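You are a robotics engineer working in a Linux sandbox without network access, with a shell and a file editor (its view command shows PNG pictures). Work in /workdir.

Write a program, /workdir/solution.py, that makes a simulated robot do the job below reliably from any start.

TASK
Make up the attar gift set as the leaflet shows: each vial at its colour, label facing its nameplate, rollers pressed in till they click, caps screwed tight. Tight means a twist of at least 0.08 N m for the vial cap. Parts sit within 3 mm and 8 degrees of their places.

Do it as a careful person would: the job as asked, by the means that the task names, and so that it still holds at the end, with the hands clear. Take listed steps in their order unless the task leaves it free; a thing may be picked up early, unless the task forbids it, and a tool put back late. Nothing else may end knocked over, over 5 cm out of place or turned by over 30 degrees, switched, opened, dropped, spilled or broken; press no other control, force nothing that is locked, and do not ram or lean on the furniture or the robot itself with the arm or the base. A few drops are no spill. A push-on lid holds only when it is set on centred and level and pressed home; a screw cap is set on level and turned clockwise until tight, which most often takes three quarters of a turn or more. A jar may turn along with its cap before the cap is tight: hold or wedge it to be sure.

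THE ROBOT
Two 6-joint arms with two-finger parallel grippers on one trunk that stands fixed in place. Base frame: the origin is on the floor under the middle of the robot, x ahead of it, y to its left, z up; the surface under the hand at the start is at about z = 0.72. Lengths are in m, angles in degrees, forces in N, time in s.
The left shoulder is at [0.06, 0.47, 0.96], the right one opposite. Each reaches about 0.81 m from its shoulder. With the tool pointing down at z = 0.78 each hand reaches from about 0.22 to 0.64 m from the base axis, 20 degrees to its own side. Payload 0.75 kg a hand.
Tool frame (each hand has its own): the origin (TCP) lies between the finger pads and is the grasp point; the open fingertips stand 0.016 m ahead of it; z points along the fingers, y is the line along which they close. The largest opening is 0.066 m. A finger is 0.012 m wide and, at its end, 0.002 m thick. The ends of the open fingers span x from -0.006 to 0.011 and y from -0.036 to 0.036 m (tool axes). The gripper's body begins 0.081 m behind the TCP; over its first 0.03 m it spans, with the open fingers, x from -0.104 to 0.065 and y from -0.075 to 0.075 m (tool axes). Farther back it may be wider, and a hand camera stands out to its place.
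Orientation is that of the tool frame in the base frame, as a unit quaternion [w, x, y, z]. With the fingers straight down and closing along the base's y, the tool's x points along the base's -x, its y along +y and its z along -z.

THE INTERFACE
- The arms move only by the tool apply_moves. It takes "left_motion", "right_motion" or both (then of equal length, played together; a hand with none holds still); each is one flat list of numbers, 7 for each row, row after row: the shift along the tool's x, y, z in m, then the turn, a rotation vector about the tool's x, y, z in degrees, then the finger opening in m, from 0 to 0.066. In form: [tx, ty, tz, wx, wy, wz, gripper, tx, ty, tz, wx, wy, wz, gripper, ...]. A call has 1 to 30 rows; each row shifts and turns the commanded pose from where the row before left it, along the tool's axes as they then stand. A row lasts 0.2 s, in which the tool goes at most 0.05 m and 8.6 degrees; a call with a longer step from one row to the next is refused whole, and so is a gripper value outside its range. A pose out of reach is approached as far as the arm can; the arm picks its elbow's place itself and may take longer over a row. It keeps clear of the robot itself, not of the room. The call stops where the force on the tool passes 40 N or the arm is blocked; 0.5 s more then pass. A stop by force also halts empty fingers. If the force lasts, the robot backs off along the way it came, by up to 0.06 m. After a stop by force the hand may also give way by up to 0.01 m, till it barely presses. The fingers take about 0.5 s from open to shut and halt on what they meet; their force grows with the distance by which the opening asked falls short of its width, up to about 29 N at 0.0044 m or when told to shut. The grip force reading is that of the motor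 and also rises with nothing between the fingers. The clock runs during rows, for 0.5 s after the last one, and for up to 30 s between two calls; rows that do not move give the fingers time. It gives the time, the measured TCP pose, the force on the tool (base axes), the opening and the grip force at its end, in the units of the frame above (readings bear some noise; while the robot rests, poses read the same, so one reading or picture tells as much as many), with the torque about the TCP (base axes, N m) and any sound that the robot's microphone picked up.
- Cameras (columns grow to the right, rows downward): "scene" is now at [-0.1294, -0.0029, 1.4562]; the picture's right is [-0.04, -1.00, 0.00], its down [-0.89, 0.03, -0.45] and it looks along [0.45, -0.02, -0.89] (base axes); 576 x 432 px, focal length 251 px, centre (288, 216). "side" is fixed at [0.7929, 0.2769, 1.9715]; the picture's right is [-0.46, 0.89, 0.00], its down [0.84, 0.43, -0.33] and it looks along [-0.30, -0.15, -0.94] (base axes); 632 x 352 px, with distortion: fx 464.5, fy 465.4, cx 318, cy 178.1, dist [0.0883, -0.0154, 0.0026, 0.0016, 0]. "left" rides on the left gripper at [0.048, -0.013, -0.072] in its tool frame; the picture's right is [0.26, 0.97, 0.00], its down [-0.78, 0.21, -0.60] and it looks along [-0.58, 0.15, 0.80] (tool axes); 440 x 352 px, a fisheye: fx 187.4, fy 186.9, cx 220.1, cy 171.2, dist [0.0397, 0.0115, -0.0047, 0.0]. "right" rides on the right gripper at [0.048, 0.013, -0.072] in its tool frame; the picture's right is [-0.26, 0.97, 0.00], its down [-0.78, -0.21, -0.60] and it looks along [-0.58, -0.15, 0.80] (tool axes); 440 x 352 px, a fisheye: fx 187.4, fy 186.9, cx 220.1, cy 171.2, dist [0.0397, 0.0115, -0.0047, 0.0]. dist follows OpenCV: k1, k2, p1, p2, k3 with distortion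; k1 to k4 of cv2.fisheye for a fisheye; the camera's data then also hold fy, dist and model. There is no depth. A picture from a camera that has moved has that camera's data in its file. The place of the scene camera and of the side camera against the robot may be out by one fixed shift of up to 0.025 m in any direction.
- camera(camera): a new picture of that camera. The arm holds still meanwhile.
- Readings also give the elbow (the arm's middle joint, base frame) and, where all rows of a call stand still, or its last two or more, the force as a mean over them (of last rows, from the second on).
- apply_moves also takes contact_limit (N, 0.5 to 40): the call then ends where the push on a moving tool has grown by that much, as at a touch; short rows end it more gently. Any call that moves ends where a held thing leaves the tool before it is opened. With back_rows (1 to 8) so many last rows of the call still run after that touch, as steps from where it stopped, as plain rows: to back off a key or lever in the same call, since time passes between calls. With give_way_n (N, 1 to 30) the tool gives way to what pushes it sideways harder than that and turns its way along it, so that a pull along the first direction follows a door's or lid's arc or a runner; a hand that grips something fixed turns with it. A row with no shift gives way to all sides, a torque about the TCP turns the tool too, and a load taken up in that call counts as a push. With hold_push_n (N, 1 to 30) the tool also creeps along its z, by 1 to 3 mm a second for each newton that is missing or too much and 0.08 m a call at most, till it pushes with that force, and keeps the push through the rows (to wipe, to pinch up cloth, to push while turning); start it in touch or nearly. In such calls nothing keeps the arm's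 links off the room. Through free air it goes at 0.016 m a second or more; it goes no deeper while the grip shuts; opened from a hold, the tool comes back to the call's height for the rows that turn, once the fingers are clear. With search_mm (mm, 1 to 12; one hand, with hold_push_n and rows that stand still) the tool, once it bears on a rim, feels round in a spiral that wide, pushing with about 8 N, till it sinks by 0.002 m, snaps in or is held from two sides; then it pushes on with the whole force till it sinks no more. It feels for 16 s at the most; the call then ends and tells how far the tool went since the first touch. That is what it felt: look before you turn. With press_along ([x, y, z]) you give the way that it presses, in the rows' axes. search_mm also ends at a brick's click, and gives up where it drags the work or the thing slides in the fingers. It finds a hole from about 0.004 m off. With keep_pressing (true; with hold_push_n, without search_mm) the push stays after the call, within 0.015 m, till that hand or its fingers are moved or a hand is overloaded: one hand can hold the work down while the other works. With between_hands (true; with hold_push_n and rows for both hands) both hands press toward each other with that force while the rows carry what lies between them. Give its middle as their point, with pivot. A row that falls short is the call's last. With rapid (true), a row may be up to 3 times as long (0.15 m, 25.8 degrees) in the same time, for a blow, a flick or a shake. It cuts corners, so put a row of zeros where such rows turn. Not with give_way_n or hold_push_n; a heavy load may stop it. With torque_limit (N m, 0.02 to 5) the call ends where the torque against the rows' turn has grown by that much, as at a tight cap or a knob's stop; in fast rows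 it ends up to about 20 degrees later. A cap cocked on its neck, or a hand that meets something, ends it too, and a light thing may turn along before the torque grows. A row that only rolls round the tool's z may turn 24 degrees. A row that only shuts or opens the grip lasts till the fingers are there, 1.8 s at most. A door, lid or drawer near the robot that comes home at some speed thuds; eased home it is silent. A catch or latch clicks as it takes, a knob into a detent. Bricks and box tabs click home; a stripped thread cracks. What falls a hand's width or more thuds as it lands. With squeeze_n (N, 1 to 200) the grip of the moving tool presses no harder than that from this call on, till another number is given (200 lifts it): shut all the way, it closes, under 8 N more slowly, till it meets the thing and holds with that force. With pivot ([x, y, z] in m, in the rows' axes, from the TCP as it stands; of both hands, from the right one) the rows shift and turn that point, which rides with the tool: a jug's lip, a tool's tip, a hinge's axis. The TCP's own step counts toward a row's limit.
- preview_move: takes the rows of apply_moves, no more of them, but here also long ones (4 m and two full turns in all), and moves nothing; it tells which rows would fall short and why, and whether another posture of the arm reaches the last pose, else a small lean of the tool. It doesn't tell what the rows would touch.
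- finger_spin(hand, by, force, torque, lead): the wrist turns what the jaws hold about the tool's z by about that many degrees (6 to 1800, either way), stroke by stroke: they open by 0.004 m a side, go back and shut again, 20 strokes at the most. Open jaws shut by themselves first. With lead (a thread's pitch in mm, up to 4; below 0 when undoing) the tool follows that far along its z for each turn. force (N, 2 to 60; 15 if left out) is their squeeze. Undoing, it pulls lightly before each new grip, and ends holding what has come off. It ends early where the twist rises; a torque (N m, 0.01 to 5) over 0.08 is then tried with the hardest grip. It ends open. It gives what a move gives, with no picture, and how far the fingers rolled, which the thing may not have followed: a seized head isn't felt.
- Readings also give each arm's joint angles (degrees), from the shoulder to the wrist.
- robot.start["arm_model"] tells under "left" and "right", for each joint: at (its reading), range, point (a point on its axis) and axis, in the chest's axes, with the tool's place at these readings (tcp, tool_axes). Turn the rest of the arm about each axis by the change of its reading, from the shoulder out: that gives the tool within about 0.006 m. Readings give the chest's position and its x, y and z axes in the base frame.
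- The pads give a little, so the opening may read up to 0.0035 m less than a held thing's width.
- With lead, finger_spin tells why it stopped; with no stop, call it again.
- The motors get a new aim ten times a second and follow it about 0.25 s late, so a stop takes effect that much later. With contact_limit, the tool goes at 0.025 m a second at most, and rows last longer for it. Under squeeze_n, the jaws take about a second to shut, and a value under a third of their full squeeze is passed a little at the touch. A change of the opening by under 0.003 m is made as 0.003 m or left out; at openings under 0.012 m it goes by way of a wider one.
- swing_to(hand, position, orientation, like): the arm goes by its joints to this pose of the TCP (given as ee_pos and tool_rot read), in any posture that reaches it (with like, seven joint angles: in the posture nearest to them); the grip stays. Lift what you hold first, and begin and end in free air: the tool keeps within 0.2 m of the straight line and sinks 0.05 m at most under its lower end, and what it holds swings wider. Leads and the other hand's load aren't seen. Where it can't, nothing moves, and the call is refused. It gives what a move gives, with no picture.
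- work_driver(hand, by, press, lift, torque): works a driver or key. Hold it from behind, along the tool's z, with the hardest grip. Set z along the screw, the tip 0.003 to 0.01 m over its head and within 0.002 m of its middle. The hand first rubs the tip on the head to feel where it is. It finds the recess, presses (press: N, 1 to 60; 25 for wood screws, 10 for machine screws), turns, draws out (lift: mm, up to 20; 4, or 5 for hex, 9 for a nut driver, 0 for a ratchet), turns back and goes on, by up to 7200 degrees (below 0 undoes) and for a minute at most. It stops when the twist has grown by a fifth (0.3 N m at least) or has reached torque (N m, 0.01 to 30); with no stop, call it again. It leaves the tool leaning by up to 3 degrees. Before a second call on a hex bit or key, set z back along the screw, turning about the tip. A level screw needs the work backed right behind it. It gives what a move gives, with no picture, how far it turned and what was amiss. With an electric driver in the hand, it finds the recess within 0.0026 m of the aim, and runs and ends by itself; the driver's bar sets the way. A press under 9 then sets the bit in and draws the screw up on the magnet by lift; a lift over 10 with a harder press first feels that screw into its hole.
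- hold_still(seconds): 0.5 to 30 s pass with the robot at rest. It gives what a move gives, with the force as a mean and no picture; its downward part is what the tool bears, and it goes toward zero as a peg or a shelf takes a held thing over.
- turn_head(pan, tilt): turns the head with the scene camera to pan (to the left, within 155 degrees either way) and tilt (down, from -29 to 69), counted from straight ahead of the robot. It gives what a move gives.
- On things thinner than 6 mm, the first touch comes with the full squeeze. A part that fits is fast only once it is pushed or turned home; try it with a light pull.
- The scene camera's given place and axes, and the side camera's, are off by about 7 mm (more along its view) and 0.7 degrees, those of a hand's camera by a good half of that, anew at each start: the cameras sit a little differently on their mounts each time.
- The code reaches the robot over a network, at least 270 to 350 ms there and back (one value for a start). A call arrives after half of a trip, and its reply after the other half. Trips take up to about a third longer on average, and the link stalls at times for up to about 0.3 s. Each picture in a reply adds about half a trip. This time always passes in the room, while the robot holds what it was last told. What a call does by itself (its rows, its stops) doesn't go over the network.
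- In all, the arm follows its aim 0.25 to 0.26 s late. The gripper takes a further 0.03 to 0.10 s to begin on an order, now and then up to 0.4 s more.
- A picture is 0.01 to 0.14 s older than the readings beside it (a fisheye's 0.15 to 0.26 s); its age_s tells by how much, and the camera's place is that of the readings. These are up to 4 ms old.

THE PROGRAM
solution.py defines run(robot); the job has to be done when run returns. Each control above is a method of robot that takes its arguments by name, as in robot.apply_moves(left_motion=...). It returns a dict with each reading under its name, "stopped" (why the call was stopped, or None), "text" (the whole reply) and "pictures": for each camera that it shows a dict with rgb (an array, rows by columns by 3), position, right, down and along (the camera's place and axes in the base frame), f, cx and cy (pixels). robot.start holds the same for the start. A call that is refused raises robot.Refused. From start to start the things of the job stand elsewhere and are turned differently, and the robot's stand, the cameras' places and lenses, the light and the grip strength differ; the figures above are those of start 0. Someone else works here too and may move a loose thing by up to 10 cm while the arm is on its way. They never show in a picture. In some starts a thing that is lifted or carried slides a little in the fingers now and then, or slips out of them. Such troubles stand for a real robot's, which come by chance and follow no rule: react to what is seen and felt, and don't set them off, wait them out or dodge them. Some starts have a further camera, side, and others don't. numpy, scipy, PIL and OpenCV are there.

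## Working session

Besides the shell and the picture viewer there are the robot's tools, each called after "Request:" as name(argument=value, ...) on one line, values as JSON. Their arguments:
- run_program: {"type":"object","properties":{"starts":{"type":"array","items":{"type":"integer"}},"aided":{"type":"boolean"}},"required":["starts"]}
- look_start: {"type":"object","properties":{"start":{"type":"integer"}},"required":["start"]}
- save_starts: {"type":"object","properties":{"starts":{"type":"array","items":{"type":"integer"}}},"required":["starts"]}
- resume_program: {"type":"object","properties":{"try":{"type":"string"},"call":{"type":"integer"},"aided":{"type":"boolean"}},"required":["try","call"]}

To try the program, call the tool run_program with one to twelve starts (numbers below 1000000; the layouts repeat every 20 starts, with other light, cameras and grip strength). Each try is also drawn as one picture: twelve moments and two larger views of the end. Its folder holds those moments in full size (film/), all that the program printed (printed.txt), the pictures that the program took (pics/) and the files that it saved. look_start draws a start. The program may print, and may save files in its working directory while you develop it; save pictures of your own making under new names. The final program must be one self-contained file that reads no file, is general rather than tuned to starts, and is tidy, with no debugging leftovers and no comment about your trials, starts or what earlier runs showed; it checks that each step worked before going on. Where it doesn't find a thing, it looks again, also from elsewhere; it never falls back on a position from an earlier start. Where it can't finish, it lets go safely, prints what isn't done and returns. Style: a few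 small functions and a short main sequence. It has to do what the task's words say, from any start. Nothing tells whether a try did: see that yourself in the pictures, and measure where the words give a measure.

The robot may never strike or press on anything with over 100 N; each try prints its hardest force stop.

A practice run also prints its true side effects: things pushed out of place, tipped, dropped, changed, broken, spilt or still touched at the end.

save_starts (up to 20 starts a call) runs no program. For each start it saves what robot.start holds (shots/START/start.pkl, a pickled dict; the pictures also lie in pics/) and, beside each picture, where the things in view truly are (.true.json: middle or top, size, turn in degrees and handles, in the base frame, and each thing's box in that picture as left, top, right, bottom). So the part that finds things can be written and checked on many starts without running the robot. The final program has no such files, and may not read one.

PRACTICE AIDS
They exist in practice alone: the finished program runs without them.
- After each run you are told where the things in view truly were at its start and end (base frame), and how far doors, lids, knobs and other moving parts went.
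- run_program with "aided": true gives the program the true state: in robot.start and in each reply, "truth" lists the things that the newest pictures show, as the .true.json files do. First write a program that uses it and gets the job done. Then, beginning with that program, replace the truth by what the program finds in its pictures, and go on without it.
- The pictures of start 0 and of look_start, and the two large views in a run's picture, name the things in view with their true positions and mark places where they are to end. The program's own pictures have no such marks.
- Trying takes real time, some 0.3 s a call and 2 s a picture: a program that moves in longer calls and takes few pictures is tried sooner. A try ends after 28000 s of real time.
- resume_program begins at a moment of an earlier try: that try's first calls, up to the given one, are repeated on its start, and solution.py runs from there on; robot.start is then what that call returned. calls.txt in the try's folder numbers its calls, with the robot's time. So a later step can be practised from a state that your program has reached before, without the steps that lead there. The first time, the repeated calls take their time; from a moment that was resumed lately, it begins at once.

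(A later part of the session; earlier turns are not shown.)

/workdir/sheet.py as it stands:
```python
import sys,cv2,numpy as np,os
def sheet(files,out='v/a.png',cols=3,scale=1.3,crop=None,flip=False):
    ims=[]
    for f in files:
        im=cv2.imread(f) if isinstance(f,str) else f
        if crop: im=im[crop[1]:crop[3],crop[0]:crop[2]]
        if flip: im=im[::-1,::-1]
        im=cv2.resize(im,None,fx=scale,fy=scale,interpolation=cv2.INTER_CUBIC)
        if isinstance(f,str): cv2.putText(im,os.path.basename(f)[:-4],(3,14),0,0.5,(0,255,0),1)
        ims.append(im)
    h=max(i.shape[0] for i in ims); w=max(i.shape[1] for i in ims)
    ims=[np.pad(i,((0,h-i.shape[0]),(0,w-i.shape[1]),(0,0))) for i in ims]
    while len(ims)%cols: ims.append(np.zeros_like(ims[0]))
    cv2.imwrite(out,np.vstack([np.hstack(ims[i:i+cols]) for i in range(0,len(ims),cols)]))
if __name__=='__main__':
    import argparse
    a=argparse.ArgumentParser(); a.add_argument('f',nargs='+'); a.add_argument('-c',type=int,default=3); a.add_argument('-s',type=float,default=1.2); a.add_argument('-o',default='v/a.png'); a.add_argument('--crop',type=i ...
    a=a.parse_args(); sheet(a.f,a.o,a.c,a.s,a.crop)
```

```bash
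cd /workdir && cat src/c_arm.py src/d_stand.py
```

```text
# ---------------------------------------------------------------- one arm
STICTION = np.array([0.15, 0.85, 0.3, 0.15, 0.2, 0.15]) * DEG
TRUST, WIDENING = np.array([0.6, 0.9, 0.6, 0.5, 0.4, 0.5]), np.array([0.2, 0.35, 0.3, 0.1, 0.1, 0.1])
LEAST_TURN = np.array([0.04, 0.08, 0.1, 0.08, 0.06, 0.2]) * DEG
OPEN = 0.066


class Trouble(Exception):
    """A step did not work."""


class Arm:
    """An arm with soft, sticking joints whose readings are off by constant angles."""

    def __init__(self, robot, hand):
        self.robot, self.hand, self.reply = robot, hand, robot.start
        self.offset, self.mount, self.mount_error = np.zeros(6), None, np.zeros(6)
        self.command, self.sag, self.stiction = self.readings, np.zeros(6), STICTION.copy()
        self.opening = OPEN

    @property
    def readings(self):
        return read_joints(self.reply, self.hand)

    @property
    def joints(self):
        return self.readings + self.offset

    @property
    def tool(self):
        return forward(self.hand, self.joints)

    @property
    def gap(self):
        return self.reply[self.hand + "_opening"]

    def look(self):
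        shot = self.robot.camera(camera=self.hand)["pictures"][self.hand]
        if self.mount is None:
            axes = Rotation.from_matrix(np.column_stack([shot["right"], shot["down"], shot["along"]]))
            self.mount = inverse(forward(self.hand, self.readings)) @ pose(shot["position"], axes.as_matrix())
        return Picture(shot, self.tool @ self.mount @ from_vector(self.mount_error))

    def rows(self, start, end, stride):
        count = 1
        while True:
            poses = [forward(self.hand, q) for q in np.linspace(start, end, count + 1)]
            steps = np.array([to_vector(inverse(a) @ b) for a, b in zip(poses, poses[1:])])
            size = max(np.linalg.norm(steps[:, :3], axis=1).max() / stride,
                       np.linalg.norm(steps[:, 3:], axis=1).max() / (8 * DEG), abs(end - start).max() / count / 0.2)
            if size <= 1:
                return [[*step[:3], *(step[3:] / DEG), self.opening] for step in steps]
            count = int(np.ceil(count * size))

    def send(self, rows, **options):
        for first in range(0, len(rows), 30):
            motion = [float(value) for row in rows[first:first + 30] for value in row]
            self.reply = self.robot.apply_moves(**{self.hand + "_motion": motion}, **options)
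            if self.reply["stopped"]:
                return False
        return True

    def play(self, commands, stride=0.035, **options):
        """Plays joint commands as rows."""
        commands = [self.command] + list(commands)
        self.command = commands[-1]
        return self.send([row for a, b in zip(commands, commands[1:]) for row in self.rows(a, b, stride)], **options)

    def follow(self, path, stride=0.035):
        """Leads the true joints along a path, with each command ahead by the joint's sag and stiction."""
        start = last = self.joints
        commands, way = [], np.zeros(6)
        for q in path:
            before, way = way, np.sign(q - last) * (abs(q - last) > 0.5 * LEAST_TURN)
            lead = self.sag + way * self.stiction - self.offset
            if (way != before)[1:3].any() and abs(q - last).max() > 1.5 * DEG:
                commands.append(last + lead)
            commands.append(q + lead)
            last = q
        done = self.play(commands, stride)
        self.learn(way, self.joints - start)
        return done

    def learn(self, way, moved):
        """Updates each joint's sag and stiction from how far it trails its command."""
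        trail = self.command - self.readings - self.sag
        surplus = trail - np.where(way != 0, way * self.stiction, np.clip(trail, -self.stiction, self.stiction))
        if abs(moved).max() > 5 * DEG:
            self.sag += 0.8 * surplus
            return
        stuck = (way != 0) & (abs(moved) < 0.06 * DEG)
        surplus = (surplus + stuck * way * 0.1 * self.stiction) * TRUST
        self.sag += surplus * (1 - WIDENING)
        self.stiction = np.clip(self.stiction + way * surplus * WIDENING, 0.7 * STICTION, 1.5 * STICTION)

    def line(self, target, stride=0.012):
        """Moves the tool straight to a pose."""
        start = self.tool
        shift, turn = target[:3, 3] - start[:3, 3], to_vector(inverse(start) @ target) * [0, 0, 0, 1, 1, 1]
        count = int(max(np.linalg.norm(shift) / 0.02, np.linalg.norm(turn) / (6 * DEG))) + 1
        path = [self.solve(shifted(start @ from_vector(turn * k / count), shift * k / count))
                for k in range(1, count + 1)]
        return self.follow(path, stride)

    def solve(self, target):
        q = solve_joints(self.hand, target)
        if q is None:
            raise Trouble("a pose is out of reach")
        return q

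    def miss(self, target, point=(0, 0, 0)):
        """How far a point of the tool, and its orientation, are from where the target pose has them."""
        tool = self.tool
        return np.r_[apply(target, point) - apply(tool, point), to_vector(target @ inverse(tool))[3:]]

    def settle(self, target, point=(0, 0, 0), level=0.6 * MM, height=1.2 * MM, angle=1 * DEG, tries=12):
        """Nudges the joints until a point of the tool is in place; the wrist stands in for stuck joints."""
        weight = 1 / np.array([level, level, height, angle, angle, angle])
        for _ in range(tries):
            miss = self.miss(target, point) * weight
            if max(np.hypot(*miss[:2]), abs(miss[2]), np.linalg.norm(miss[3:])) < 1:
                return True
            J = jacobian(self.hand, self.joints)
            J[:3] += np.cross(J[3:].T, self.tool[:3, :3] @ point).T
            J, best = J * weight[:, None], (np.inf, None)
            for free in itertools.product((0, 1), repeat=6):
                step = np.linalg.lstsq(J * free, miss, rcond=None)[0]
                cost = np.sum((J @ step - miss) ** 2) + np.dot([0.15, 0.5, 0.6, 0.1, 0.1, 0.05], free)
                if any(free) and cost < best[0] and (abs(step) >= LEAST_TURN * free).all():
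                    best = cost, step
            if best[1] is None or not self.follow([self.joints + best[1]]):
                break
        return False

    def grip(self, opening, squeeze=200):
        self.opening = opening
        self.send([[0] * 6 + [opening]], squeeze_n=squeeze)
# ---------------------------------------------------------------- the stand, and calibration on it
STAND_TOP = TABLE + 0.024
POCKET_X = {"rose": -56, "jasmine": 0, "khus": 56}
WOOD = np.array([0.6, 0.24, 0.11])
PLATE = {"rose": np.array([1.3, 0.03, 0.03]), "jasmine": np.array([1.7, 1.3, 0.1]), "khus": np.array([0.2, 0.7, 0.25])}
ANY = np.zeros(3)
STAND = ([(box((-88, 88), (-35.8, 35.8), (0,)), ANY, False)]
         + [(box((x - 12.7, x + 12.7), (-12.7, 12.7), (0,)), ANY, False) for x in POCKET_X.values()]
         + [(box((x - 16.15, x + 16.15), (-32, -17.8), (0.6,)), WOOD - PLATE[name], False)
            for name, x in POCKET_X.items()])


def top_view(picture, image, centre, half, height, cell):
    """An image laid out on a level, with x down the rows and y along the columns."""
    span = np.arange(-half, half, cell)
    x, y = np.meshgrid(centre[0] + span, centre[1] + span, indexing="ij")
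    return picture.sample(image, np.dstack([x, y, np.full_like(x, height)]))


def stand_likeness(light):
    """How much pixels look like the stand at all, and like its red, yellow and green plate."""
    red, green, blue = np.moveaxis(light + 0.02, -1, 0)
    rose = (red > 0.6) & (green < 0.13 * red)
    jasmine = (green > 0.8) & (red > green) & (blue < 0.3 * green)
    khus = green > 1.2 * red
    wood = (red > 1.6 * green) & (red > 2.2 * blue) & (red < 1.4)
    return np.dstack([wood | rose | jasmine | khus, rose, jasmine, khus]).astype(np.float32)


def match_stand(picture, centre, half, yaws):
    """The stand's rough pose, from a template laid over the picture's top view."""
    cell = 0.003
    likeness = stand_likeness(picture.light)
    likeness[..., 0] = (2 * likeness[..., 0] - 1) * picture.free
    view = top_view(picture, likeness, centre, half + 0.105, STAND_TOP, cell)
    grid, best = np.mgrid[-35:36, -35:36].transpose(1, 2, 0) * cell / MM, (-np.inf, None)
    for yaw in yaws:
        x, y = np.moveaxis(grid @ rot_z(yaw)[:2, :2], -1, 0)
        body = 1.5 * ((abs(x) < 88) & (abs(y) < 37)) - 0.5 * ((abs(x) < 104) & (abs(y) < 56))
        plates = [2.0 * ((abs(x - at) < 20) & (abs(y + 25) < 12)) for at in POCKET_X.values()]
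        template = np.dstack([body] + plates).astype(np.float32)
        _, score, _, (column, row) = cv2.minMaxLoc(cv2.matchTemplate(view, template, cv2.TM_CCORR))
        if score > best[0]:
            position = np.r_[centre[:2] + np.array([row, column]) * cell - half, STAND_TOP]
            best = score, pose(position, rot_z(yaw))
    return best[1]


def search_stand(picture, centre, half, yaws):
    """The best outline fit of the stand near a place, where the camera's pose is only roughly known."""
    rough = match_stand(picture, centre, half, yaws)
    fits = [fit_outline([picture], STAND, rough @ from_vector([0, 0, z, 0, 0, 0]), (10, 10, 15, 4, 4, 5),
                        (6, 5, 4, 3, 2, 2)) for z in (-0.012, 0, 0.012)]
    return max(fits, key=lambda fit: fit.count)


@dataclass
class View:
    arm: Arm
    readings: np.ndarray
    picture: Picture
    stand: np.ndarray = None
    weight: np.ndarray = None
    error: float = np.inf

    def take(self, fit):
        """Keeps a good fit as the stand's pose against the camera."""
        good = fit.score > 0.6 and fit.count > 80
        self.stand = inverse(self.picture.pose) @ fit.pose if good else None
        floor = np.diag(np.repeat([0.35 * MM, 0.12 * DEG], 3) ** 2)
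        self.weight = np.linalg.cholesky(np.linalg.inv(9 * np.linalg.pinv(fit.information) + floor)).T
        return good

    def camera(self):
        arm = self.arm
        return forward(arm.hand, self.readings + arm.offset) @ arm.mount @ from_vector(arm.mount_error)

    def misfit(self, stand):
        return self.weight @ to_vector(inverse(self.camera() @ self.stand) @ stand)


def adjust(arms, views, stand):
    """Sets the joint offsets and camera mounts so that all views agree; returns the stand's pose."""
    spread = np.r_[[2 * DEG] * 6, [4 * MM] * 3, [0.5 * DEG] * 3, 3 * MM, 3 * MM, 1 * DEG]
    spread = np.r_[np.tile(spread, len(arms)), 0.1, 0.1, 0.5]

    def unpack(x):
        middle, seen = stand @ level_pose(*(x * spread)[-3:]), {}
        for arm, values in zip(arms, (x * spread)[:-3].reshape(-1, 15)):
            arm.offset, arm.mount_error, seen[arm] = values[:6], values[6:12], middle @ level_pose(*values[12:])
        return middle, seen

    def misfits(x):
        seen = unpack(x)[1]
        gaps = np.array([view.misfit(seen[view.arm]) for view in views if view.stand is not None])
        return np.r_[(gaps / (1 + (gaps ** 2).sum(1, keepdims=True) / 9) ** 0.25).ravel(), x]

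    start = np.r_[np.concatenate([np.r_[arm.offset, arm.mount_error, 0, 0, 0] for arm in arms]), 0, 0, 0] / spread
    middle, seen = unpack(least_squares(misfits, start, max_nfev=25).x)
    for view in views:
        view.picture.pose = view.camera()
        view.error = np.inf if view.stand is None else np.linalg.norm(view.misfit(seen[view.arm]))
    return middle
```

```bash
cd /workdir && cat src/e_moves.py harness.py exp.py
```

```text
# ---------------------------------------------------------------- keeping clear of things
def lattice(x, y, z, spacing):
    """Points that fill a box whose ranges are given in mm."""
    spans = [np.linspace(a, b, int(np.ceil(abs(b - a) / spacing)) + 1) for a, b in (x, y, z)]
    return np.stack(np.meshgrid(*spans), -1).reshape(-1, 3) * MM


# Slices of one finger: z, the x range and the y range, in mm.
FINGER = np.vstack([lattice((x0, x1), (y0, y1), (z, z), 7) for z, x0, x1, y0, y1 in (
    (16, -3, 8, 0, 2), (12, -4, 9, 0, 3), (6, -5, 10, 0, 5.5), (0, -7, 12, 1, 8), (-8, -11, 14, 1, 12),
    (-18, -15, 16, 2, 16), (-30, -20, 19, 4, 22), (-42, -25, 24, 5, 25), (-54, -27, 38, 5, 27), (-68, -27, 42, 5, 28))])
PALM = np.vstack([lattice((-30, 40), (-75, 75), (-81, -111), 30), lattice((-104, 65), (-35, 35), (-81, -141), 35),
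                  lattice((-35, 35), (-35, 35), (-170, -230), 35), lattice((40, 65), (-30, 30), (-68, -68), 30)])


def hand_points(opening):
    finger = FINGER + [0, opening / 2, 0]
    return np.vstack([finger, finger * [1, -1, 1], PALM])


def block(T, x, y, z):
    """An obstacle: a box whose ranges are given in mm in the frame T."""
    ranges = np.array([x, y, z]) * MM
    return inverse(T @ pose(ranges.mean(1))), (ranges[:, 1] - ranges[:, 0]) / 2


def clearance(points, blocks):
    """The least distance from the points to the obstacles; below zero within one."""
    least = np.inf
    for into, half in blocks:
        beyond = abs(apply(into, points)) - half
        distance = np.linalg.norm(np.maximum(beyond, 0), axis=-1) + np.minimum(beyond.max(-1), 0)
        least = min(least, distance.min())
    return least


FLOOR = block(pose((0, 0, TABLE)), (-999, 1999), (-1999, 1999), (-999, 0))
PLATFORM = block(pose((0, 0, TABLE)), (-999, 190), (-999, 999), (-99, 115))
LEAFLET = block(pose((0.62, 0, TABLE), rot_y(25 * DEG)), (0, 300), (-999, 999), (-99, 310))
ROOM = [FLOOR, PLATFORM, LEAFLET]
ABOVE_ALL = block(pose((0, 0, TABLE)), (-999, 1999), (-1999, 1999), (-999, 95))


def reachable(hand, T):
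    """Joint angles for a pose that lies well within the joints' ranges, or None."""
    q = solve_joints(hand, T)
    return q if q is not None and (q > JOINT_MIN).all() and (q < JOINT_MAX).all() else None


def arm_points(hand, q, opening):
    elbow, wrist, _, tool = chain(hand, q)
    return np.vstack([apply(tool, hand_points(opening)), np.linspace(wrist, elbow, 8) - 0.035 * UP])


def travel(arm, target, blocks=(ABOVE_ALL, PLATFORM, LEAFLET)):
    """Goes by the joints to a pose in free air, rising on the way as far as needed."""
    start, goal = arm.joints, arm.solve(target)

    def room(q):
        return clearance(arm_points(arm.hand, q, arm.opening), blocks)

    needed = min(room(start), room(goal), 0.02) - 0.003
    for rise in np.array([0, 4, 8, 14, 22, 32]) * DEG:
        path = [start, start - [0, rise, 0, 0, 0, 0], goal - [0, rise, 0, 0, 0, 0], goal]
        if all(room(q) > needed for a, b in zip(path, path[1:]) for q in np.linspace(a, b, 12)):
            break
    if not arm.follow(path[1:] if rise else [goal]):
        raise Trouble("the arm was stopped on its way")


def viewpoint(arm, target, distance, rotation, aside=0.18):
    """The tool pose with that orientation whose camera sees the target clear of the fingers."""
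    eye = np.array([0.048, -0.013 if arm.hand == "left" else 0.013, -0.072])
    return pose(target - rotation @ (eye + distance * unit(np.array([-aside, 0, 1]))), rotation)


def viewpoints(arm, target, distances, blocks=(ABOVE_ALL, PLATFORM, LEAFLET), margin=0.015):
    """All reachable and clear poses for looking at a target, with their joint angles."""
    outward, found = heading(target - SHOULDER[arm.hand]), []
    for distance, aside, turn, lean, roll in itertools.product(
            distances, (0.15, 0.4), range(-80, 81, 20), range(0, 61, 15), range(6)):
        rotation = leaning(target, outward + turn * DEG, lean * DEG)[:3, :3] @ rot_z(roll * np.pi / 3)
        T = viewpoint(arm, target, distance, rotation, aside)
        q = reachable(arm.hand, T)
        steep = (rotation @ unit(np.array([-aside, 0, 1])))[2] < -0.6
        if q is not None and steep and clearance(arm_points(arm.hand, q, OPEN), blocks) > margin:
            found.append((T, q))
    return found


def park(arm):
    side = np.sign(SHOULDER[arm.hand][1])
    travel(arm, leaning((0.40, 0.47 * side, 0.98), 0, 0))


# ---------------------------------------------------------------- calibration
def find_stand(arm):
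    """Looks for the stand from above, from several places if need be."""
    for x, y, turn in ((0.46, 0, 0), (0.40, 0.08, 20), (0.50, 0, -15), (0.36, -0.05, 0)):
        middle = np.array([x, y, STAND_TOP])
        rotation = leaning(middle, heading(middle - SHOULDER[arm.hand]) + turn * DEG, 25 * DEG)[:3, :3]
        travel(arm, viewpoint(arm, middle, 0.27, rotation))
        fit = search_stand(arm.look(), middle, 0.18, np.arange(0, 360, 4) * DEG)
        if fit.score > 0.6 and fit.count > 80:
            return level_pose(*fit.pose[:2, 3], heading(fit.pose[:, 0]), STAND_TOP)
    raise Trouble("the stand was not found")


def varied(options, count):
    """So many viewpoints whose postures differ most, in an order that is short to travel."""
    features = np.array([np.r_[2 * q[:5], np.cos(q[5]), np.sin(q[5])] for _, q in options])
    chosen = [int(np.argmin(np.linalg.norm(features - features.mean(0), axis=1)))]
    while len(chosen) < count:
        chosen.append(int(np.argmax(np.linalg.norm(features[:, None] - features[chosen], axis=2).min(1))))
    return [options[i][0] for i in sorted(chosen, key=lambda i: options[i][1][5])]


def calibrate(arms):
    """Learns where each hand truly is from many looks at the stand; returns the stand's pose."""
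    for _ in range(3):
        views = []
        for arm in arms[::-1]:
            park(arm)
        for count, arm in enumerate(arms, 1):
            stand = find_stand(arm)
            for T in varied(viewpoints(arm, stand[:3, 3], (0.19, 0.22), margin=0.025), 9):
                travel(arm, T)
                views.append(View(arm, arm.readings, arm.look()))
                views[-1].take(search_stand(views[-1].picture, stand[:3, 3], 0.045,
                                            heading(stand[:, 0]) + np.arange(-10, 11, 2) * DEG))
                if any(view.stand is not None for view in views):
                    stand = adjust(arms[:count], views, stand)
            park(arm)
        for view in views:
            view.take(fit_outline([view.picture], STAND, stand, (3, 3, 3, 2, 2, 2), (4, 3, 2, 2)))
        stand = adjust(arms, views, stand)
        if all(sum(view.error < 4 for view in views if view.arm is arm) >= 7 for arm in arms):
            return stand, views
    raise Trouble("the hand cameras could not be calibrated")


# ---------------------------------------------------------------- development harness
import pickle, contextlib, traceback, time
np.set_printoptions(precision=2, suppress=True, linewidth=200)
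LOG = []
U6 = np.repeat([1e3, 57.296], 3)
class Spy:
    def __init__(s, robot):
        s._r = robot; s.start = robot.start; s.Refused = robot.Refused; s.n = 0; s.truth = {}
    def __getattr__(s, name):
        def call(**kw):
            r = getattr(s._r, name)(**kw); s.n += 1; s.last = r
            extra = [l for l in r['text'].split('\n') if not l.startswith(('t:', 'left_', 'right_', 'chest', 'head', 'left joints', 'right joints'))]
            if name != 'camera' and (extra or r.get('stopped')): print('  [%d %s]' % (s.n, name), r.get('t'), r.get('stopped'), extra)
            LOG.append(('call', s.n, name, kw, {k: v for k, v in r.items() if k != 'pictures'}))
            return r
        return call
_look = Arm.look
PICS = []
def look(s, tag=''):
    p = _look(s); p.tag = tag
    shot = s.robot.last['pictures'][s.hand]
    PICS.append(dict(n=s.robot.n, tag=tag, hand=s.hand, shot=shot, pose=p.pose, tool=s.tool, readings=s.readings, gap=s.gap, truth=s.robot.last.get('truth'),
                     tools={a.hand: (a.tool, a.gap) for a in ARMS}))
    return p
Arm.look = look
ARMS = []
_init = Arm.__init__
def init(s, *a):
    _init(s, *a); ARMS.append(s)
Arm.__init__ = init
def run(robot):
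    with open('out.txt', 'w') as f, contextlib.redirect_stdout(f):
        try: main(Spy(robot))
        except Exception: traceback.print_exc(file=f)
    pickle.dump(dict(log=LOG, pics=PICS, cal={a.hand: (a.offset, a.mount, a.mount_error) for a in ARMS}), open('log.pkl', 'wb'))
    print(open('out.txt').read()[-600:])
def start_key(robot): return tuple(np.round(np.r_[robot.start['left_ee_pos'], robot.start['right_ee_pos']], 4))
def quat(T): return [float(v) for v in np.roll(Rotation.from_matrix(T[:3, :3]).as_quat(), 1)]
def truths(robot):
    seen = {}
    for t in list(robot.start.get('truth') or []) + [t for p in PICS for t in (p['truth'] or [])]:
        seen[t['name'], round(t['centre'][0], 2), round(t['centre'][1], 2)] = t
    return list(seen.values())
def calibrated(robot, arms):
    import os
    name = '/workdir/cal/%s.pkl' % '_'.join('%.4f' % v for v in start_key(robot))
    if os.path.exists(name):
        stand, cal, TT = pickle.load(open(name, 'rb'))
        for a in arms: a.offset, a.mount, a.mount_error = cal[a.hand]
        for a in arms[::-1]: park(a)
    else:
        stand, views = calibrate(arms); TT = truths(robot)
        print(np.array([v.error for v in views]))
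        pickle.dump((stand, {a.hand: (a.offset, a.mount, a.mount_error) for a in arms}, TT), open('cal_' + os.path.basename(name), 'wb'))
    print('stand', to_vector(stand) * U6, 'calls', robot.n)
    for a in arms: print(a.offset / DEG, a.mount_error * U6)
    t = [t for t in TT if 'stand' in t['name']][0]
    return stand, TT, stand @ inverse(level_pose(*t['centre'][:2], t['yaw'] * DEG, STAND_TOP))
def st(arm,tag,target=None):
    r=arm.reply;h=arm.hand
    print(tag,'n',arm.robot.n,'t',r['t'],'p',arm.tool[:3,3]*1e3,'miss',None if target is None else arm.miss(target)*U6,'gap',arm.gap,'gf',r[h+'_finger_force'],'F',r[h+'_contact_force'],'M',r[h+'_wrist_torque'],'lag',(arm.command-arm.readings)/DEG,'sag',arm.sag/DEG)
def resync(arm): arm.command=arm.readings+arm.sag
def truth_now(arm,name,near=None,tag=''):
    arm.look(tag); c=[t for t in PICS[-1]['truth'] if name in t['name']]
    if near is not None: c.sort(key=lambda t:np.linalg.norm(np.array(t['centre'][:2])-near[:2]))
    print('   truth',tag,c[:1] and (c[0]['name'],c[0]['centre'],c[0]['yaw'],c[0]['tilt'],c[0]['foot_top_z']))
    return c[0] if c else None
def goto(arm,T,tag,**k):
    arm.line(T);n=arm.robot.n;ok=arm.settle(T,**k);st(arm,tag+' %s/%d'%(ok,arm.robot.n-n),T)
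def layout_of(robot):
    for s in range(20):
        if start_key(robot)==tuple(np.round(np.r_[[(st:=pickle.load(open('/workdir/shots/%d/start.pkl'%s,'rb')))['left_ee_pos'],st['right_ee_pos']]].ravel(),4)): return s
def noise(robot):
    a=Arm(robot,'left');park(Arm(robot,'right'))
    T=leaning((.36,.06,.86),-50*DEG,0);q=a.solve(T);a.play([q])
    d=np.array([2,-3,2,2,2,2])*DEG
    def rep(name,f):
        out=[]
        for k in range(8):
            e=d*0 if name.endswith('same') else np.random.default_rng(k).normal(size=6)*.3*DEG
            f(q+e);out.append((q+e-a.readings)/DEG)
        print(name,'mean',np.mean(out,0),'sd',np.std(out,0));print(np.array(out))
    def rows(q): a.play([q-d]);a.play([q])
    def fine(q): a.play([q-d]);a.play([q-.5*d,q-.25*d,q-.12*d,q-.06*d,q-.03*d,q-.01*d,q])
    def still(q): a.play([q-d]);a.play([q,q,q,q])
    def shake(q): a.play([q-d*.6,q+d*.45,q-d*.3,q+d*.2,q-d*.1,q+d*.05,q])
    def swing(q):
        for p in (q-d,q):
            T=forward('left',p);a.reply=robot.swing_to(hand='left',position=[float(v) for v in T[:3,3]],orientation=quat(T));a.command=p
    rep('rows same',rows);rep('rows',rows);rep('fine',fine);rep('still',still);rep('shake',shake);rep('swing',swing)
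def main(robot):
    if layout_of(robot)==7: return noise(robot)
    arms=[Arm(robot,h) for h in('left','right')]; L,R=arms
    stand,TT,fix=calibrated(robot,arms)
    # move the stand
    best=None
    for X in (-28,28):
        for flip in (0,np.pi):
            G=pose((X*MM,0,0.004),rot_z(np.pi/2+flip)@rot_y(np.pi))
            for turn in (-45,45):
                goal=level_pose(0.315,-0.0,heading(stand[:,0])+turn*DEG,STAND_TOP)
                qs=[reachable('left',shifted(S@G,h*UP)) for S in(stand,goal) for h in(0,.05)]
                if all(q is not None for q in qs):
                    cost=abs(np.cos(heading(goal[:,0])))*3+max(abs(q[5]) for q in qs)
                    if best is None or cost<best[0]: best=cost,G,goal
    _,G,goal=best
    L.opening=0.044;travel(L,shifted(stand@G,.08*UP));goto(L,shifted(stand@G,.025*UP),'above stand');L.look('above')
    goto(L,stand@G,'in pockets');L.look('in')
    L.grip(0);st(L,'gripped')
    goto(L,shifted(stand@G,.03*UP),'lifted',tries=2);truth_now(L,'stand',tag='lifted')
    L.line(shifted(goal@G,.03*UP));st(L,'moved');truth_now(L,'stand',tag='moved')
    goto(L,goal@G,'down',tries=3);L.grip(0.044);L.line(shifted(L.tool,.06*UP));truth_now(L,'stand',tag='left')
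    park(L)
    # a vial
    T=varied(viewpoints(R,goal[:3,3],(0.19,0.21)),1)[0];travel(R,T)
    f=search_stand(R.look('stand'),goal[:3,3],.03,heading(goal[:,0])+np.arange(-10,11,2)*DEG)
    f=fit_outline([Picture(PICS[-1]['shot'],PICS[-1]['pose'])],STAND,level_pose(*f.pose[:2,3],heading(f.pose[:,0]),STAND_TOP),(3,3,.5,.2,.2,3))
    stand=level_pose(*f.pose[:2,3],heading(f.pose[:,0]),STAND_TOP);print('stand now',to_vector(stand)*U6,f.score)
    for k,name in enumerate(('khus','rose','jasmine')):
        t=[t for t in TT if name in t['name']][0]
        V=fix@level_pose(*t['centre'][:2],t['yaw']*DEG,TABLE);P=stand@pose((POCKET_X[name]*MM,0,0))
        best=None
        for face in range(4):
          for lean in (0,15,-15,30):
            G=pose((0,0,0.046),rot_z(face*np.pi/2)@rot_y(np.pi-lean*DEG))@pose((-.002,0,0))
            qs=[reachable('right',shifted(S@G,h*UP)) for S,h in((V,0),(V,.06),(P,-.02),(P,.03))]
            if all(q is not None for q in qs):
                cost=max(abs(q[5]) for q in qs)+abs(lean)/10+abs(qs[0][5]-qs[3][5])
                if best is None or cost<best[0]: best=cost,G
        if best is None: print('no grasp',name);continue
        G=best[1];R.opening=0.05
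        travel(R,shifted(V@G,.06*UP));R.settle(shifted(V@G,.06*UP),tries=2)
        t=truth_now(R,name,tag='above vial');V=fix@level_pose(*t['centre'][:2],t['yaw']*DEG,TABLE)
        goto(R,V@G,'at vial');R.look('at vial');R.grip(0);st(R,'gripped');truth_now(R,name,tag='gripped')
        G=inverse(V)@R.tool;G0=best[1];G=G0@pose(to_vector(inverse(G0)@G)[:3]*[1,0,1])
        R.line(shifted(V@G,.07*UP));truth_now(R,name,tag='lifted')
        R.follow([R.solve(shifted(P@G,.046*UP))],.02)
        err=np.array([(0,0,0),(.0015,0,0),(.0015,-.002,0)][k]);P=P@pose(err)
        goto(R,shifted(P@G,.004*UP),'over pocket');truth_now(R,name,tag='over pocket')
        if k<2:
            for d in (-.004,-.012,-.02,-.028):
                R.follow([R.solve(shifted(P@G,d*UP))],.006);sag=R.sag.copy();st(R,'down%g'%d,shifted(P@G,d*UP))
                if R.miss(shifted(P@G,d*UP))[2]<-.004: break
        else:
            R.send([[0]*6+[0]]*3,hold_push_n=6,search_mm=4,press_along=[float(v) for v in -R.tool[2,:3]]);print(R.reply['text']);resync(R);st(R,'searched',P@G)
        truth_now(R,name,tag='inserted')
        R.grip(0.04);st(R,'released');R.line(shifted(R.tool,.05*UP));st(R,'up');truth_now(R,name,tag='left vial');truth_now(R,'stand',tag='left vial')
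    park(R)
```

```bash
cd /workdir && cut -c1-330 runs/008_start14/out.txt; echo; cat dev.py tags.py t5.py layouts.py
```

```text
[1.52 2.82 2.22 0.74 1.29 0.71 1.05 1.7  1.85 1.41 1.32 1.26 1.78 8.99 1.5  1.19 1.72 5.45]
stand [384.36   3.57 744.     0.     0.   126.49] calls 44
[-0.37 -0.09  0.25  0.46 -0.38 -1.8 ] [ 0.16  0.03  4.81  0.05  0.04 -0.11]
[-0.99 -0.19  0.18  1.98  1.68 -0.94] [1.37 1.46 3.95 0.12 0.15 0.02]
above stand True/5 n 51 t 127.8 p [367.59  25.84 774.1 ] miss [ 0.12  0.25 -1.1  -0.54 -0.51 -0.1 ] gap 0.0441 gf 0.1 F [2.6, -2.2, 0.9] M [0.14, 0.07, -0.06] lag [-0.25 -0.53  0.83 -0.31 -0.88  0.08] sag [-0.09 -0.51  0.36 -0.3  -0.38  0.09]
in pockets True/2 n 55 t 132.3 p [367.44  26.18 747.28] miss [ 0.27 -0.09  0.72 -0.12 -0.12 -0.15] gap 0.0441 gf 0.1 F [-1.7, 2.4, 0.5] M [0.12, 0.11, 0.02] lag [-0.08 -0.6   0.46 -0.34 -0.76  0.09] sag [-0.09 -0.6   0.44 -0.34 -0.47  0.09]
gripped n 57 t 134.1 p [367.78  25.74 747.22] miss None gap 0.0302 gf 33.1 F [2.1, -1.8, 0.6] M [0.48, 0.34, -0.02] lag [-0.09 -0.62  0.49 -0.34 -0.63  0.09] sag [-0.09 -0.6   0.44 -0.34 -0.47  0.09]
lifted True/1 n 59 t 137.2 p [367.89  25.92 778.17] miss [-0.18  0.17 -0.17  0.1   0.35 -0.25] gap 0.0302 gf 32.8 F [5.3, -8.2, -6.5] M [0.13, 0.09, 0.0] lag [-0.02 -1.95  0.44 -0.41 -0.55  0.39] sag [-0.09 -0.96  0.44 -0.43 -0.36  0.15]
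   truth lifted ('attar gift stand', [0.387, 0.005, 0.763], 127.0, 0, [0.75, 0.776])
moved n 61 t 140.4 p [318.38  28.47 776.35] miss None gap 0.0302 gf 33.0 F [5.4, -9.2, -6.2] M [0.27, 0.06, -0.03] lag [-0.25 -1.93  0.41 -0.39 -0.19  0.29] sag [-0.07 -0.93  0.11 -0.43 -0.02  0.13]
   truth moved ('attar gift stand', [0.316, 0.002, 0.762], 82.0, 0, [0.749, 0.774])
down False/3 n 66 t 146.3 p [319.81  28.46 747.61] miss [-0.66 -0.77  0.39  0.02  0.37  0.04] gap 0.0302 gf 32.4 F [0.8, 0.1, -2.5] M [0.15, 0.13, -0.01] lag [-0.11 -0.82 -0.12 -0.64 -0.2   0.14] sag [-0.07 -0.77 -0.09 -0.47  0.01  0.13]
   truth left ('attar gift stand', [0.318, 0.001, 0.732], 82.0, 0, [0.72, 0.744])
stand now [315.04   1.46 744.     0.     0.    81.14] 0.9750566893424036
   truth above vial ('khus attar vial', [0.35, -0.258, 0.75], 105.0, 0, [0.72, 0.78])
at vial True/6 n 83 t 175.2 p [ 346.8  -257.04  766.06] miss [ 0.16 -0.54 -0.06 -0.01  0.13 -0.18] gap 0.0499 gf 0.0 F [-1.1, 0.3, -0.7] M [-0.04, 0.05, 0.04] lag [-0.09 -0.3   0.27 -0.59 -0.48  0.59] sag [ 0.03 -0.23  0.12 -0.37 -0.15  0.31]
gripped n 85 t 177.1 p [ 347.27 -257.45  766.14] miss None gap 0.0229 gf 33.5 F [0.6, 0.5, 0.0] M [-0.09, 0.21, -0.04] lag [-0.06 -0.29  0.28 -0.39 -0.48  0.08] sag [ 0.03 -0.23  0.12 -0.37 -0.15  0.31]
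   truth gripped ('khus attar vial', [0.35, -0.258, 0.75], 105.0, 0, [0.72, 0.78])
   truth lifted ('khus attar vial', [0.349, -0.257, 0.821], 105.0, 0, [0.791, 0.851])
over pocket True/4 n 94 t 192.3 p [325.86  56.62 794.53] miss [ 0.11 -0.18 -0.39  0.45 -0.07  0.22] gap 0.0229 gf 33.4 F [-0.8, -1.5, -3.0] M [0.13, -0.15, 0.02] lag [ 0.07 -2.24  1.65  0.27 -1.06 -0.19] sag [ 0.09 -1.41  1.26  0.12 -0.76  0.05]
   truth over pocket ('khus attar vial', [0.326, 0.057, 0.78], 82.0, 1, [0.75, 0.81])
down-0.004 n 96 t 194.3 p [328.09  57.55 790.26] miss [-2.12 -1.12 -4.12 -0.3   0.06  0.19] gap 0.0229 gf 32.7 F [5.8, 10.9, -2.1] M [-0.18, 0.05, 0.01] lag [ 0.1  -2.36  2.51  0.18 -1.55 -0.09] sag [ 0.17 -1.5   1.66  0.09 -0.96  0.04]
   truth inserted ('khus attar vial', [0.328, 0.058, 0.774], 82.0, 0, [0.744, 0.804])
released n 98 t 196.2 p [327.46  55.73 785.91] miss None gap 0.04 gf 0.0 F [3.8, 6.1, -3.2] M [0.04, 0.02, -0.01] lag [ 0.07 -2.29  1.52  0.36 -0.91 -0.1 ] sag [ 0.17 -1.5   1.66  0.09 -0.96  0.04]
up n 99 t 198.5 p [328.69  56.45 835.41] miss None gap 0.04 gf 0.1 F [1.0, 2.2, -3.6] M [0.11, -0.14, 0.02] lag [ 0.17 -2.7   1.64  0.3  -0.68  0.05] sag [ 0.17 -1.71  2.    0.15 -0.93  0.04]
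   truth left vial ('khus attar vial', [0.326, 0.057, 0.758], 82.0, 0, [0.728, 0.788])
   truth left vial ('attar gift stand', [0.318, 0.001, 0.732], 82.0, 0, [0.72, 0.744])
   truth above vial ('rose attar vial', [0.469, -0.292, 0.75], 138.0, 0, [0.72, 0.78])
at vial True/5 n 111 t 213.8 p [ 464.93 -291.23  765.33] miss [ 0.13 -0.45  0.67  0.03  0.5   0.01] gap 0.0499 gf 0.0 F [3.0, 2.0, -2.3] M [0.07, -0.12, -0.02] lag [ 0.03 -0.63  0.09 -0.8   0.49  0.23] sag [ 0.06 -0.61  0.09 -0.63  0.19  0.23]
gripped n 113 t 215.7 p [ 463.2  -292.13  765.57] miss None gap 0.0229 gf 33.1 F [-1.3, -0.8, -1.0] M [0.14, -0.19, -0.03] lag [ 0.04 -0.6   0.09 -0.8  -0.11  0.24] sag [ 0.06 -0.61  0.09 -0.63  0.19  0.23]
   truth gripped ('rose attar vial', [0.467, -0.292, 0.75], 138.0, 0, [0.72, 0.78])
   truth lifted ('rose attar vial', [0.467, -0.293, 0.822], 138.0, 0, [0.791, 0.852])
over pocket True/1 n 119 t 227.2 p [307.08 -52.41 792.87] miss [-0.03 -0.04  0.7   0.04  0.3  -0.29] gap 0.0229 gf 33.1 F [1.4, 1.3, -4.1] M [0.0, 0.03, -0.02] lag [ 0.23 -1.46 -0.12  0.19 -0.19 -0.04] sag [ 0.1  -0.55 -0.11  0.15  0.01 -0.15]
   truth over pocket ('rose attar vial', [0.308, -0.052, 0.778], 82.0, 0, [0.748, 0.808])
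down-0.004 n 121 t 229.8 p [307.97 -50.41 788.85] miss [-0.92 -2.04 -3.28 -0.6   0.29  0.06] gap 0.0229 gf 32.8 F [-3.3, -3.7, 8.3] M [-0.18, 0.0, 0.01] lag [-0.03  0.8  -0.08  0.22  0.01 -0.17] sag [ 0.1  -0.33 -0.11  0.12  0.11 -0.15]
down-0.012 n 122 t 231.3 p [308.58 -49.26 788.78] miss [ -1.53  -3.19 -11.22  -0.73   0.57  -0.14] gap 0.0229 gf 33.4 F [-5.9, -10.3, 22.1] M [0.11, 0.33, 0.06] lag [ 0.02  1.95  0.61  0.13 -0.68 -0.17] sag [ 0.1   0.36  0.    0.18 -0.09 -0.15]
   truth inserted ('rose attar vial', [0.31, -0.049, 0.774], 82.0, 1, [0.744, 0.804])
released n 124 t 234.1 p [309.41 -49.06 788.71] miss None gap 0.04 gf 0.2 F [2.2, 3.9, 0.3] M [-0.18, 0.04, 0.01] lag [ 0.09  1.91  0.67  0.11 -0.59 -0.07] sag [ 0.1   0.36  0.    0.18 -0.09 -0.15]
up n 125 t 236.8 p [309.52 -49.04 836.6 ] miss None gap 0.04 gf 0.0 F [0.6, 1.6, -3.6] M [0.14, -0.13, 0.0] lag [ 0.1  -1.32 -0.15  0.2  -0.04 -0.07] sag [ 0.1   0.03  0.24  0.18 -0.27 -0.15]
   truth left vial ('rose attar vial', [0.308, -0.072, 0.756], -99.0, 90, [0.744, 0.768])
   truth left vial ('attar gift stand', [0.318, 0.002, 0.732], 82.0, 0, [0.72, 0.744])
   truth above vial ('jasmine attar vial', [0.343, -0.163, 0.75], -25.0, 0, [0.72, 0.78])
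at vial True/1 n 133 t 246.7 p [ 341.19 -164.17  766.37] miss [-0.52  0.28 -0.37 -0.19 -0.08 -0.05] gap 0.0499 gf 0.0 F [0.4, 1.7, -3.5] M [0.01, -0.04, -0.02] lag [ 0.01 -1.1  -0.07 -0.39 -0.21  0.38] sag [ 0.07 -0.27 -0.04 -0.24  0.03  0.15]
gripped n 135 t 249.0 p [ 341.29 -164.07  766.63] miss None gap 0.0229 gf 32.5 F [0.9, 1.6, 0.4] M [-0.07, 0.03, 0.01] lag [ 0.02 -1.07 -0.06 -0.39 -0.22  0.38] sag [ 0.07 -0.27 -0.04 -0.24  0.03  0.15]
   truth gripped ('jasmine attar vial', [0.343, -0.163, 0.75], -25.0, 0, [0.72, 0.78])
   truth lifted ('jasmine attar vial', [0.343, -0.163, 0.821], -25.0, 0, [0.79, 0.851])
over pocket True/6 n 146 t 265.4 p [317.39   5.41 794.96] miss [ 0.26 -0.16 -0.33  0.25 -0.33 -0.02] gap 0.0229 gf 33.0 F [0.3, 1.4, -0.5] M [-0.16, 0.02, -0.01] lag [ 0.   -0.55 -0.03  0.26 -0.19  0.17] sag [-0.   -0.57 -0.05  0.21 -0.1  -0.05]
   truth over pocket ('jasmine attar vial', [0.319, 0.003, 0.778], 81.0, 0, [0.748, 0.808])
  [148 apply_moves] 273.9 stopped in row 3 (right hand): it sank and bears again, or is held from two sides; the commanded pose is now the measured one ['the right tool went since the first touch: [0.0006, -0.0072, -0.0158]', 'stopped in row 3 (right hand): it sank and bears again, or is held from two sides; the commanded pose i
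t: 273.9
left_ee_pos: [0.3983, 0.4692, 0.9833]
left_tool_rot: [0.004, 0.012, 1.0, -0.015]
left_contact_force: [1.8, -0.5, 1.5]
left_mean force: [6.05, 0.01, -0.07]
left_wrist_torque: [0.04, 0.2, 0.0]
left_opening: 0.0441
left_finger_force: 0.0
left_joint angles: [-0.9, -2.3, 0.0, 107.6, 1.7, 74.3, -2.8]
left_elbow: [0.1071, 0.4712, 1.2622]
right_ee_pos: [0.3199, 0.0086, 0.7742]
right_tool_rot: [0.026, -0.652, 0.758, -0.004]
right_contact_force: [3.3, 6.5, 5.0]
right_mean force: [-0.78, -0.97, 5.91]
right_wrist_torque: [-0.37, 0.2, 0.04]
right_opening: 0.0229
right_finger_force: 33.0
right_joint angles: [62.1, 49.8, 0.0, 66.9, -1.8, 60.8, -18.6]
right_elbow: [0.1851, -0.2341, 1.1079]
right joints allow a turn about the tool's z of: [190.0, -150.0]
the right tool went since the first touch: [0.0006, -0.0072, -0.0158]
chest position: [-0.0001, -0.0001, 0.9602]
chest axes: [[1.0, 0.0, 0.0001], [0.0, 1.0, 0.0], [-0.0001, 0.0, 1.0]]
stopped in row 3 (right hand): it sank and bears again, or is held from two sides; the commanded pose is now the measured one
searched n 148 t 273.9 p [319.83   1.53 774.83] miss [-2.18  3.72 15.8  -0.83  0.27  0.61] gap 0.0229 gf 33.0 F [3.3, 6.5, 5.0] M [-0.37, 0.2, 0.04] lag [-0.   -0.57 -0.05  0.21 -0.1  -0.05] sag [-0.   -0.57 -0.05  0.21 -0.1  -0.05]
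   truth inserted ('jasmine attar vial', [0.322, -0.001, 0.758], 81.0, 1, [0.728, 0.789])
released n 150 t 275.7 p [319.66   1.09 773.7 ] miss None gap 0.04 gf 0.1 F [2.8, 4.8, -0.4] M [-0.2, 0.06, 0.04] lag [ 0.   -0.58 -0.29  0.22  0.17 -0.04] sag [-0.   -0.57 -0.05  0.21 -0.1  -0.05]
up n 151 t 278.1 p [318.96  -0.3  819.65] miss None gap 0.04 gf 0.1 F [1.2, 0.8, -4.5] M [0.13, -0.04, -0.04] lag [-0.   -1.74 -0.63  0.22  0.24 -0.02] sag [-0.   -0.83 -0.22  0.21 -0.01 -0.05]
   truth left vial ('jasmine attar vial', [0.322, 0.0, 0.758], 81.0, 0, [0.728, 0.788])
   truth left vial ('attar gift stand', [0.321, -0.001, 0.732], 81.0, 0, [0.72, 0.744])

import glob,pickle,sys
for _f in sorted(glob.glob('/workdir/src/[a-y]_*.py')): exec(compile(open(_f).read(),_f,'exec'))
from sheet import sheet
np.set_printoptions(precision=2,suppress=True,linewidth=200)
def given_pose(p):
    U,_,V=np.linalg.svd(np.column_stack([p['right'],p['down'],p['along']])); return pose(p['position'],U@V)
def show(pic,gain=0.55): return (np.clip(pic.light*gain,0,1)**(1/2.2)*255).astype(np.uint8)[:,:,::-1].copy()
def draw(im,uv,s,col=(0,0,255),off=(0,0)):
    for u in np.asarray(uv).reshape(-1,2): cv2.circle(im,(int(((u[0]-off[0]+.5)*s-.5)*16),int(((u[1]-off[1]+.5)*s-.5)*16)),14,col,-1,cv2.LINE_AA,4)
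def zoom(pic,centre,half=50,s=4,pts=(),gain=0.55):
    c=np.round(centre).astype(int);off=c-half
    im=np.pad(show(pic,gain),((400,400),(400,400),(0,0)));o=np.clip(off+400,0,[im.shape[1]-2*half,im.shape[0]-2*half]);im=im[o[1]:o[1]+2*half,o[0]:o[0]+2*half]
    im=cv2.resize(im,None,fx=s,fy=s,interpolation=cv2.INTER_CUBIC)
    for k,uv in enumerate(pts): draw(im,uv,s,[(255,0,0),(0,0,255),(0,160,0),(255,0,255)][k%4],off)
    return im
def load(run):
    D=pickle.load(open(glob.glob(f'/workdir/runs/{run}*/log.pkl')[0],'rb'))
    for p in D['pics']: p['pic']=Picture(p['shot'],p['pose'])
    return D
def raw(p): return p['shot']['rgb'][:,:,::-1].copy()
U6=np.repeat([1e3,57.296],3)
def plane(pic,T,u=(-20,20),v=(-5,65),s=8,gain=.5,grid=5):
    """picture laid on the x-z plane of T (mm), with a grid"""
    U,V=np.meshgrid(np.arange(u[0],u[1],1/s),np.arange(v[1],v[0],-1/s))
    im=lookup(show(pic,gain),pic.pixels(apply(T,np.dstack([U,0*U,V])*MM)),cv2.INTER_CUBIC).copy()
    for a in range(int(np.ceil(u[0]/grid))*grid,u[1],grid):
        for b in range(int(np.ceil(v[0]/grid))*grid,v[1],grid):
            cv2.circle(im,(int((a-u[0])*s),int((v[1]-b)*s)),1 if (a%10 or b%10) else 2,(255,0,0) if a and b else (0,0,255),-1)
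    return im
def facing(T,eye):
    e=apply(inverse(T),eye);return T@pose((0,0,0),rot_z(heading(e)+np.pi/2))
def poly_dist(pic,corners,pts):
    """signed pixel distance of pts from a convex piece's outline"""
    ring=silhouette(corners,pic.eye)-pic.eye
    inward=unit(np.cross(ring,np.roll(ring,-1,0)))
    return -(unit(pic.rays(pts))@inward.T).min(1)*pic.focal[0]
def fit_shape(sets,make,p0,psig,sigma=(3,3,.05,.1,.1,5),reaches=(3,2,2,2),view_sigma=0.4):
    """sets: list of (pictures,T). returns params, poses"""
    p=np.array(p0,float);Ts=[T for _,T in sets];nv=sum(len(s[0]) for s in sets);sh=np.zeros((nv,2))
    for reach in reaches:
        obs=[];M=make(p);v=0
        for k,(pics,_) in enumerate(sets):
            for pic in pics:
                eye=apply(inverse(Ts[k]),pic.eye)
                for m,piece in enumerate(M):
                    pts,al=outline(piece[0],eye);keep=np.ones(len(pts),bool)
                    for o in M:
                        if o is not piece and o[2] and piece[2]: keep&=~covered(pts,o[0],eye,.004)
                    if len(piece)>3: keep&=piece[3](pts,eye)
                    if keep.sum()<2: continue
                    e,n,f,_=find_edges(pic,apply(Ts[k],pts[keep]),al[keep]@Ts[k][:3,:3].T,np.tile(piece[1],(keep.sum(),1)),reach)
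                    if f.any(): obs.append((k,v,pic,m,e[f]))
                v+=1
        sg=np.array(sigma)*np.repeat([MM,DEG],3)
        def res(x):
            M=make(x[:len(p)]);TT=[Ts[k]@from_vector(x[len(p)+6*k:][:6]*sg) for k in range(len(sets))];S=x[len(p)+6*len(sets):].reshape(-1,2)
            return np.concatenate([poly_dist(pic,apply(TT[k],M[m][0]),e+S[v]) for k,v,pic,m,e in obs]+[(x[:len(p)]-p0)/psig*.3,x[len(p):len(p)+6*len(sets)]*.3,S.ravel()/view_sigma*.3*3])
        r=least_squares(res,np.r_[p,np.zeros(6*len(sets)),sh.ravel()],loss='soft_l1',f_scale=.3,max_nfev=12,diff_step=None,x_scale=1.0)
        p=r.x[:len(p)];Ts=[Ts[k]@from_vector(r.x[len(p)+6*k:][:6]*sg) for k in range(len(sets))];sh=r.x[len(p)+6*len(sets):].reshape(-1,2)
        print(p,'med',np.median(abs(r.fun)).round(3),len(r.fun))
    return p,Ts
def overlay(pic,M,T,half=40,s=5,gain=.5):
    pts,al,st=model_edges([m[:3] for m in M],apply(inverse(T),pic.eye))
    uv=pic.pixels(apply(T,pts));return zoom(pic,(uv.min(0)+uv.max(0))/2,half,s,[uv],gain)
def lying(c,yaw,length): 
    return pose(c,rot_z(yaw)@rot_y(np.pi/2))@pose((0,0,-length/2))
exec(open('dev.py').read())
D=load(sys.argv[1]);P=D['pics']
Q=[p for p in P if p['tag']][int(sys.argv[2]):int(sys.argv[3])]
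ims=[]
for p in Q:
    im=raw(p);cv2.putText(im,'%d %s'%(p['n'],p['tag']),(3,14),0,.5,(0,255,0),1);ims.append(im)
sheet(ims,'v/a.png',int(sys.argv[4]) if len(sys.argv)>4 else 3,float(sys.argv[5]) if len(sys.argv)>5 else 1.1)
exec(open('dev.py').read())
D=load(sys.argv[1]);a,b=int(sys.argv[2]),int(sys.argv[3])
st=pickle.load(open('shots/%d/start.pkl'%int(glob.glob('runs/'+sys.argv[1]+'*')[0].split('start')[1]),'rb'))
T={h:None for h in('left','right')};last={}
for _,n,name,kw,r in D['log']:
    if name!='apply_moves': continue
    h='left' if 'left_motion' in kw else 'right'
    rows=np.array(kw[h+'_motion']).reshape(-1,7)
    q=read_joints(r,h)
    if T[h] is None: T[h]=forward(h,read_joints(st,h));last[h]=(read_joints(st,h),)*2
    for row in rows: T[h]=T[h]@from_vector(np.r_[row[:3],row[3:6]*DEG])
    c=solve_joints(h,T[h])
    if a<=n<=b: print(n,h[0],len(rows),'dcmd',(c-last[h][0])/DEG,'dq',(q-last[h][1])/DEG,'lag',(c-q)/DEG)
    last[h]=(c,q)
import json,glob,numpy as np,cv2
from sheet import sheet
def things(s):
    th={}
    for f in sorted(glob.glob(f'/workdir/shots/{s}/pics/*.true.json')):
        for t in json.load(open(f))['things']: th[(t['name'],tuple(t['centre']))]=t
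    return list(th.values())
if __name__=='__main__':
    ims=[]
    for s in range(20):
        k=400;im=np.full((int(.62*k),int(.9*k),3),235,np.uint8)
        P=lambda p:(int((0.48-p[1])*k),int((0.78-p[0])*k))
        for y in(.47,-.47):
            cv2.circle(im,P((.06,y)),int(.59*k),(150,150,150),1);cv2.circle(im,P((.06,y)),int(.73*k),(200,200,200),1)
        cv2.line(im,P((.185,.5)),P((.185,-.5)),(0,0,0),2)
        n={}
        for t in things(s):
            c=np.array(t['centre'][:2]);a=np.radians(t['yaw']);R=np.array([[np.cos(a),-np.sin(a)],[np.sin(a),np.cos(a)]])
            col={'attar gift stand':(30,60,130),'rose attar vial':(0,0,255),'jasmine attar vial':(0,200,220),'khus attar vial':(0,160,0),'roller plug':(255,0,0),'vial cap':(200,0,200),'leaflet':(255,255,255)}.get(t['name'],(120,120,120))
            sx,sy=t['size'][:2]
            if t['tilt']>45: sx=t['size'][2]
            pts=np.array([P(c+R@[i*sx/2,j*sy/2]) for i,j in((-1,-1),(1,-1),(1,1),(-1,1))]);cv2.fillPoly(im,[pts],col)
            if 'attar' in t['name']: cv2.line(im,P(c),P(c+R@[0,-sy*.5-.02]),(0,0,0),1)
            n[t['name']]=n.get(t['name'],0)+1
        cv2.putText(im,f"{s} p{n.get('roller plug')} c{n.get('vial cap')}",(3,14),0,.5,(0,0,0),1);cv2.rectangle(im,(0,0),(im.shape[1]-1,im.shape[0]-1),(0,0,0));ims.append(im)
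    sheet(ims,'v/a.png',4,1)
```

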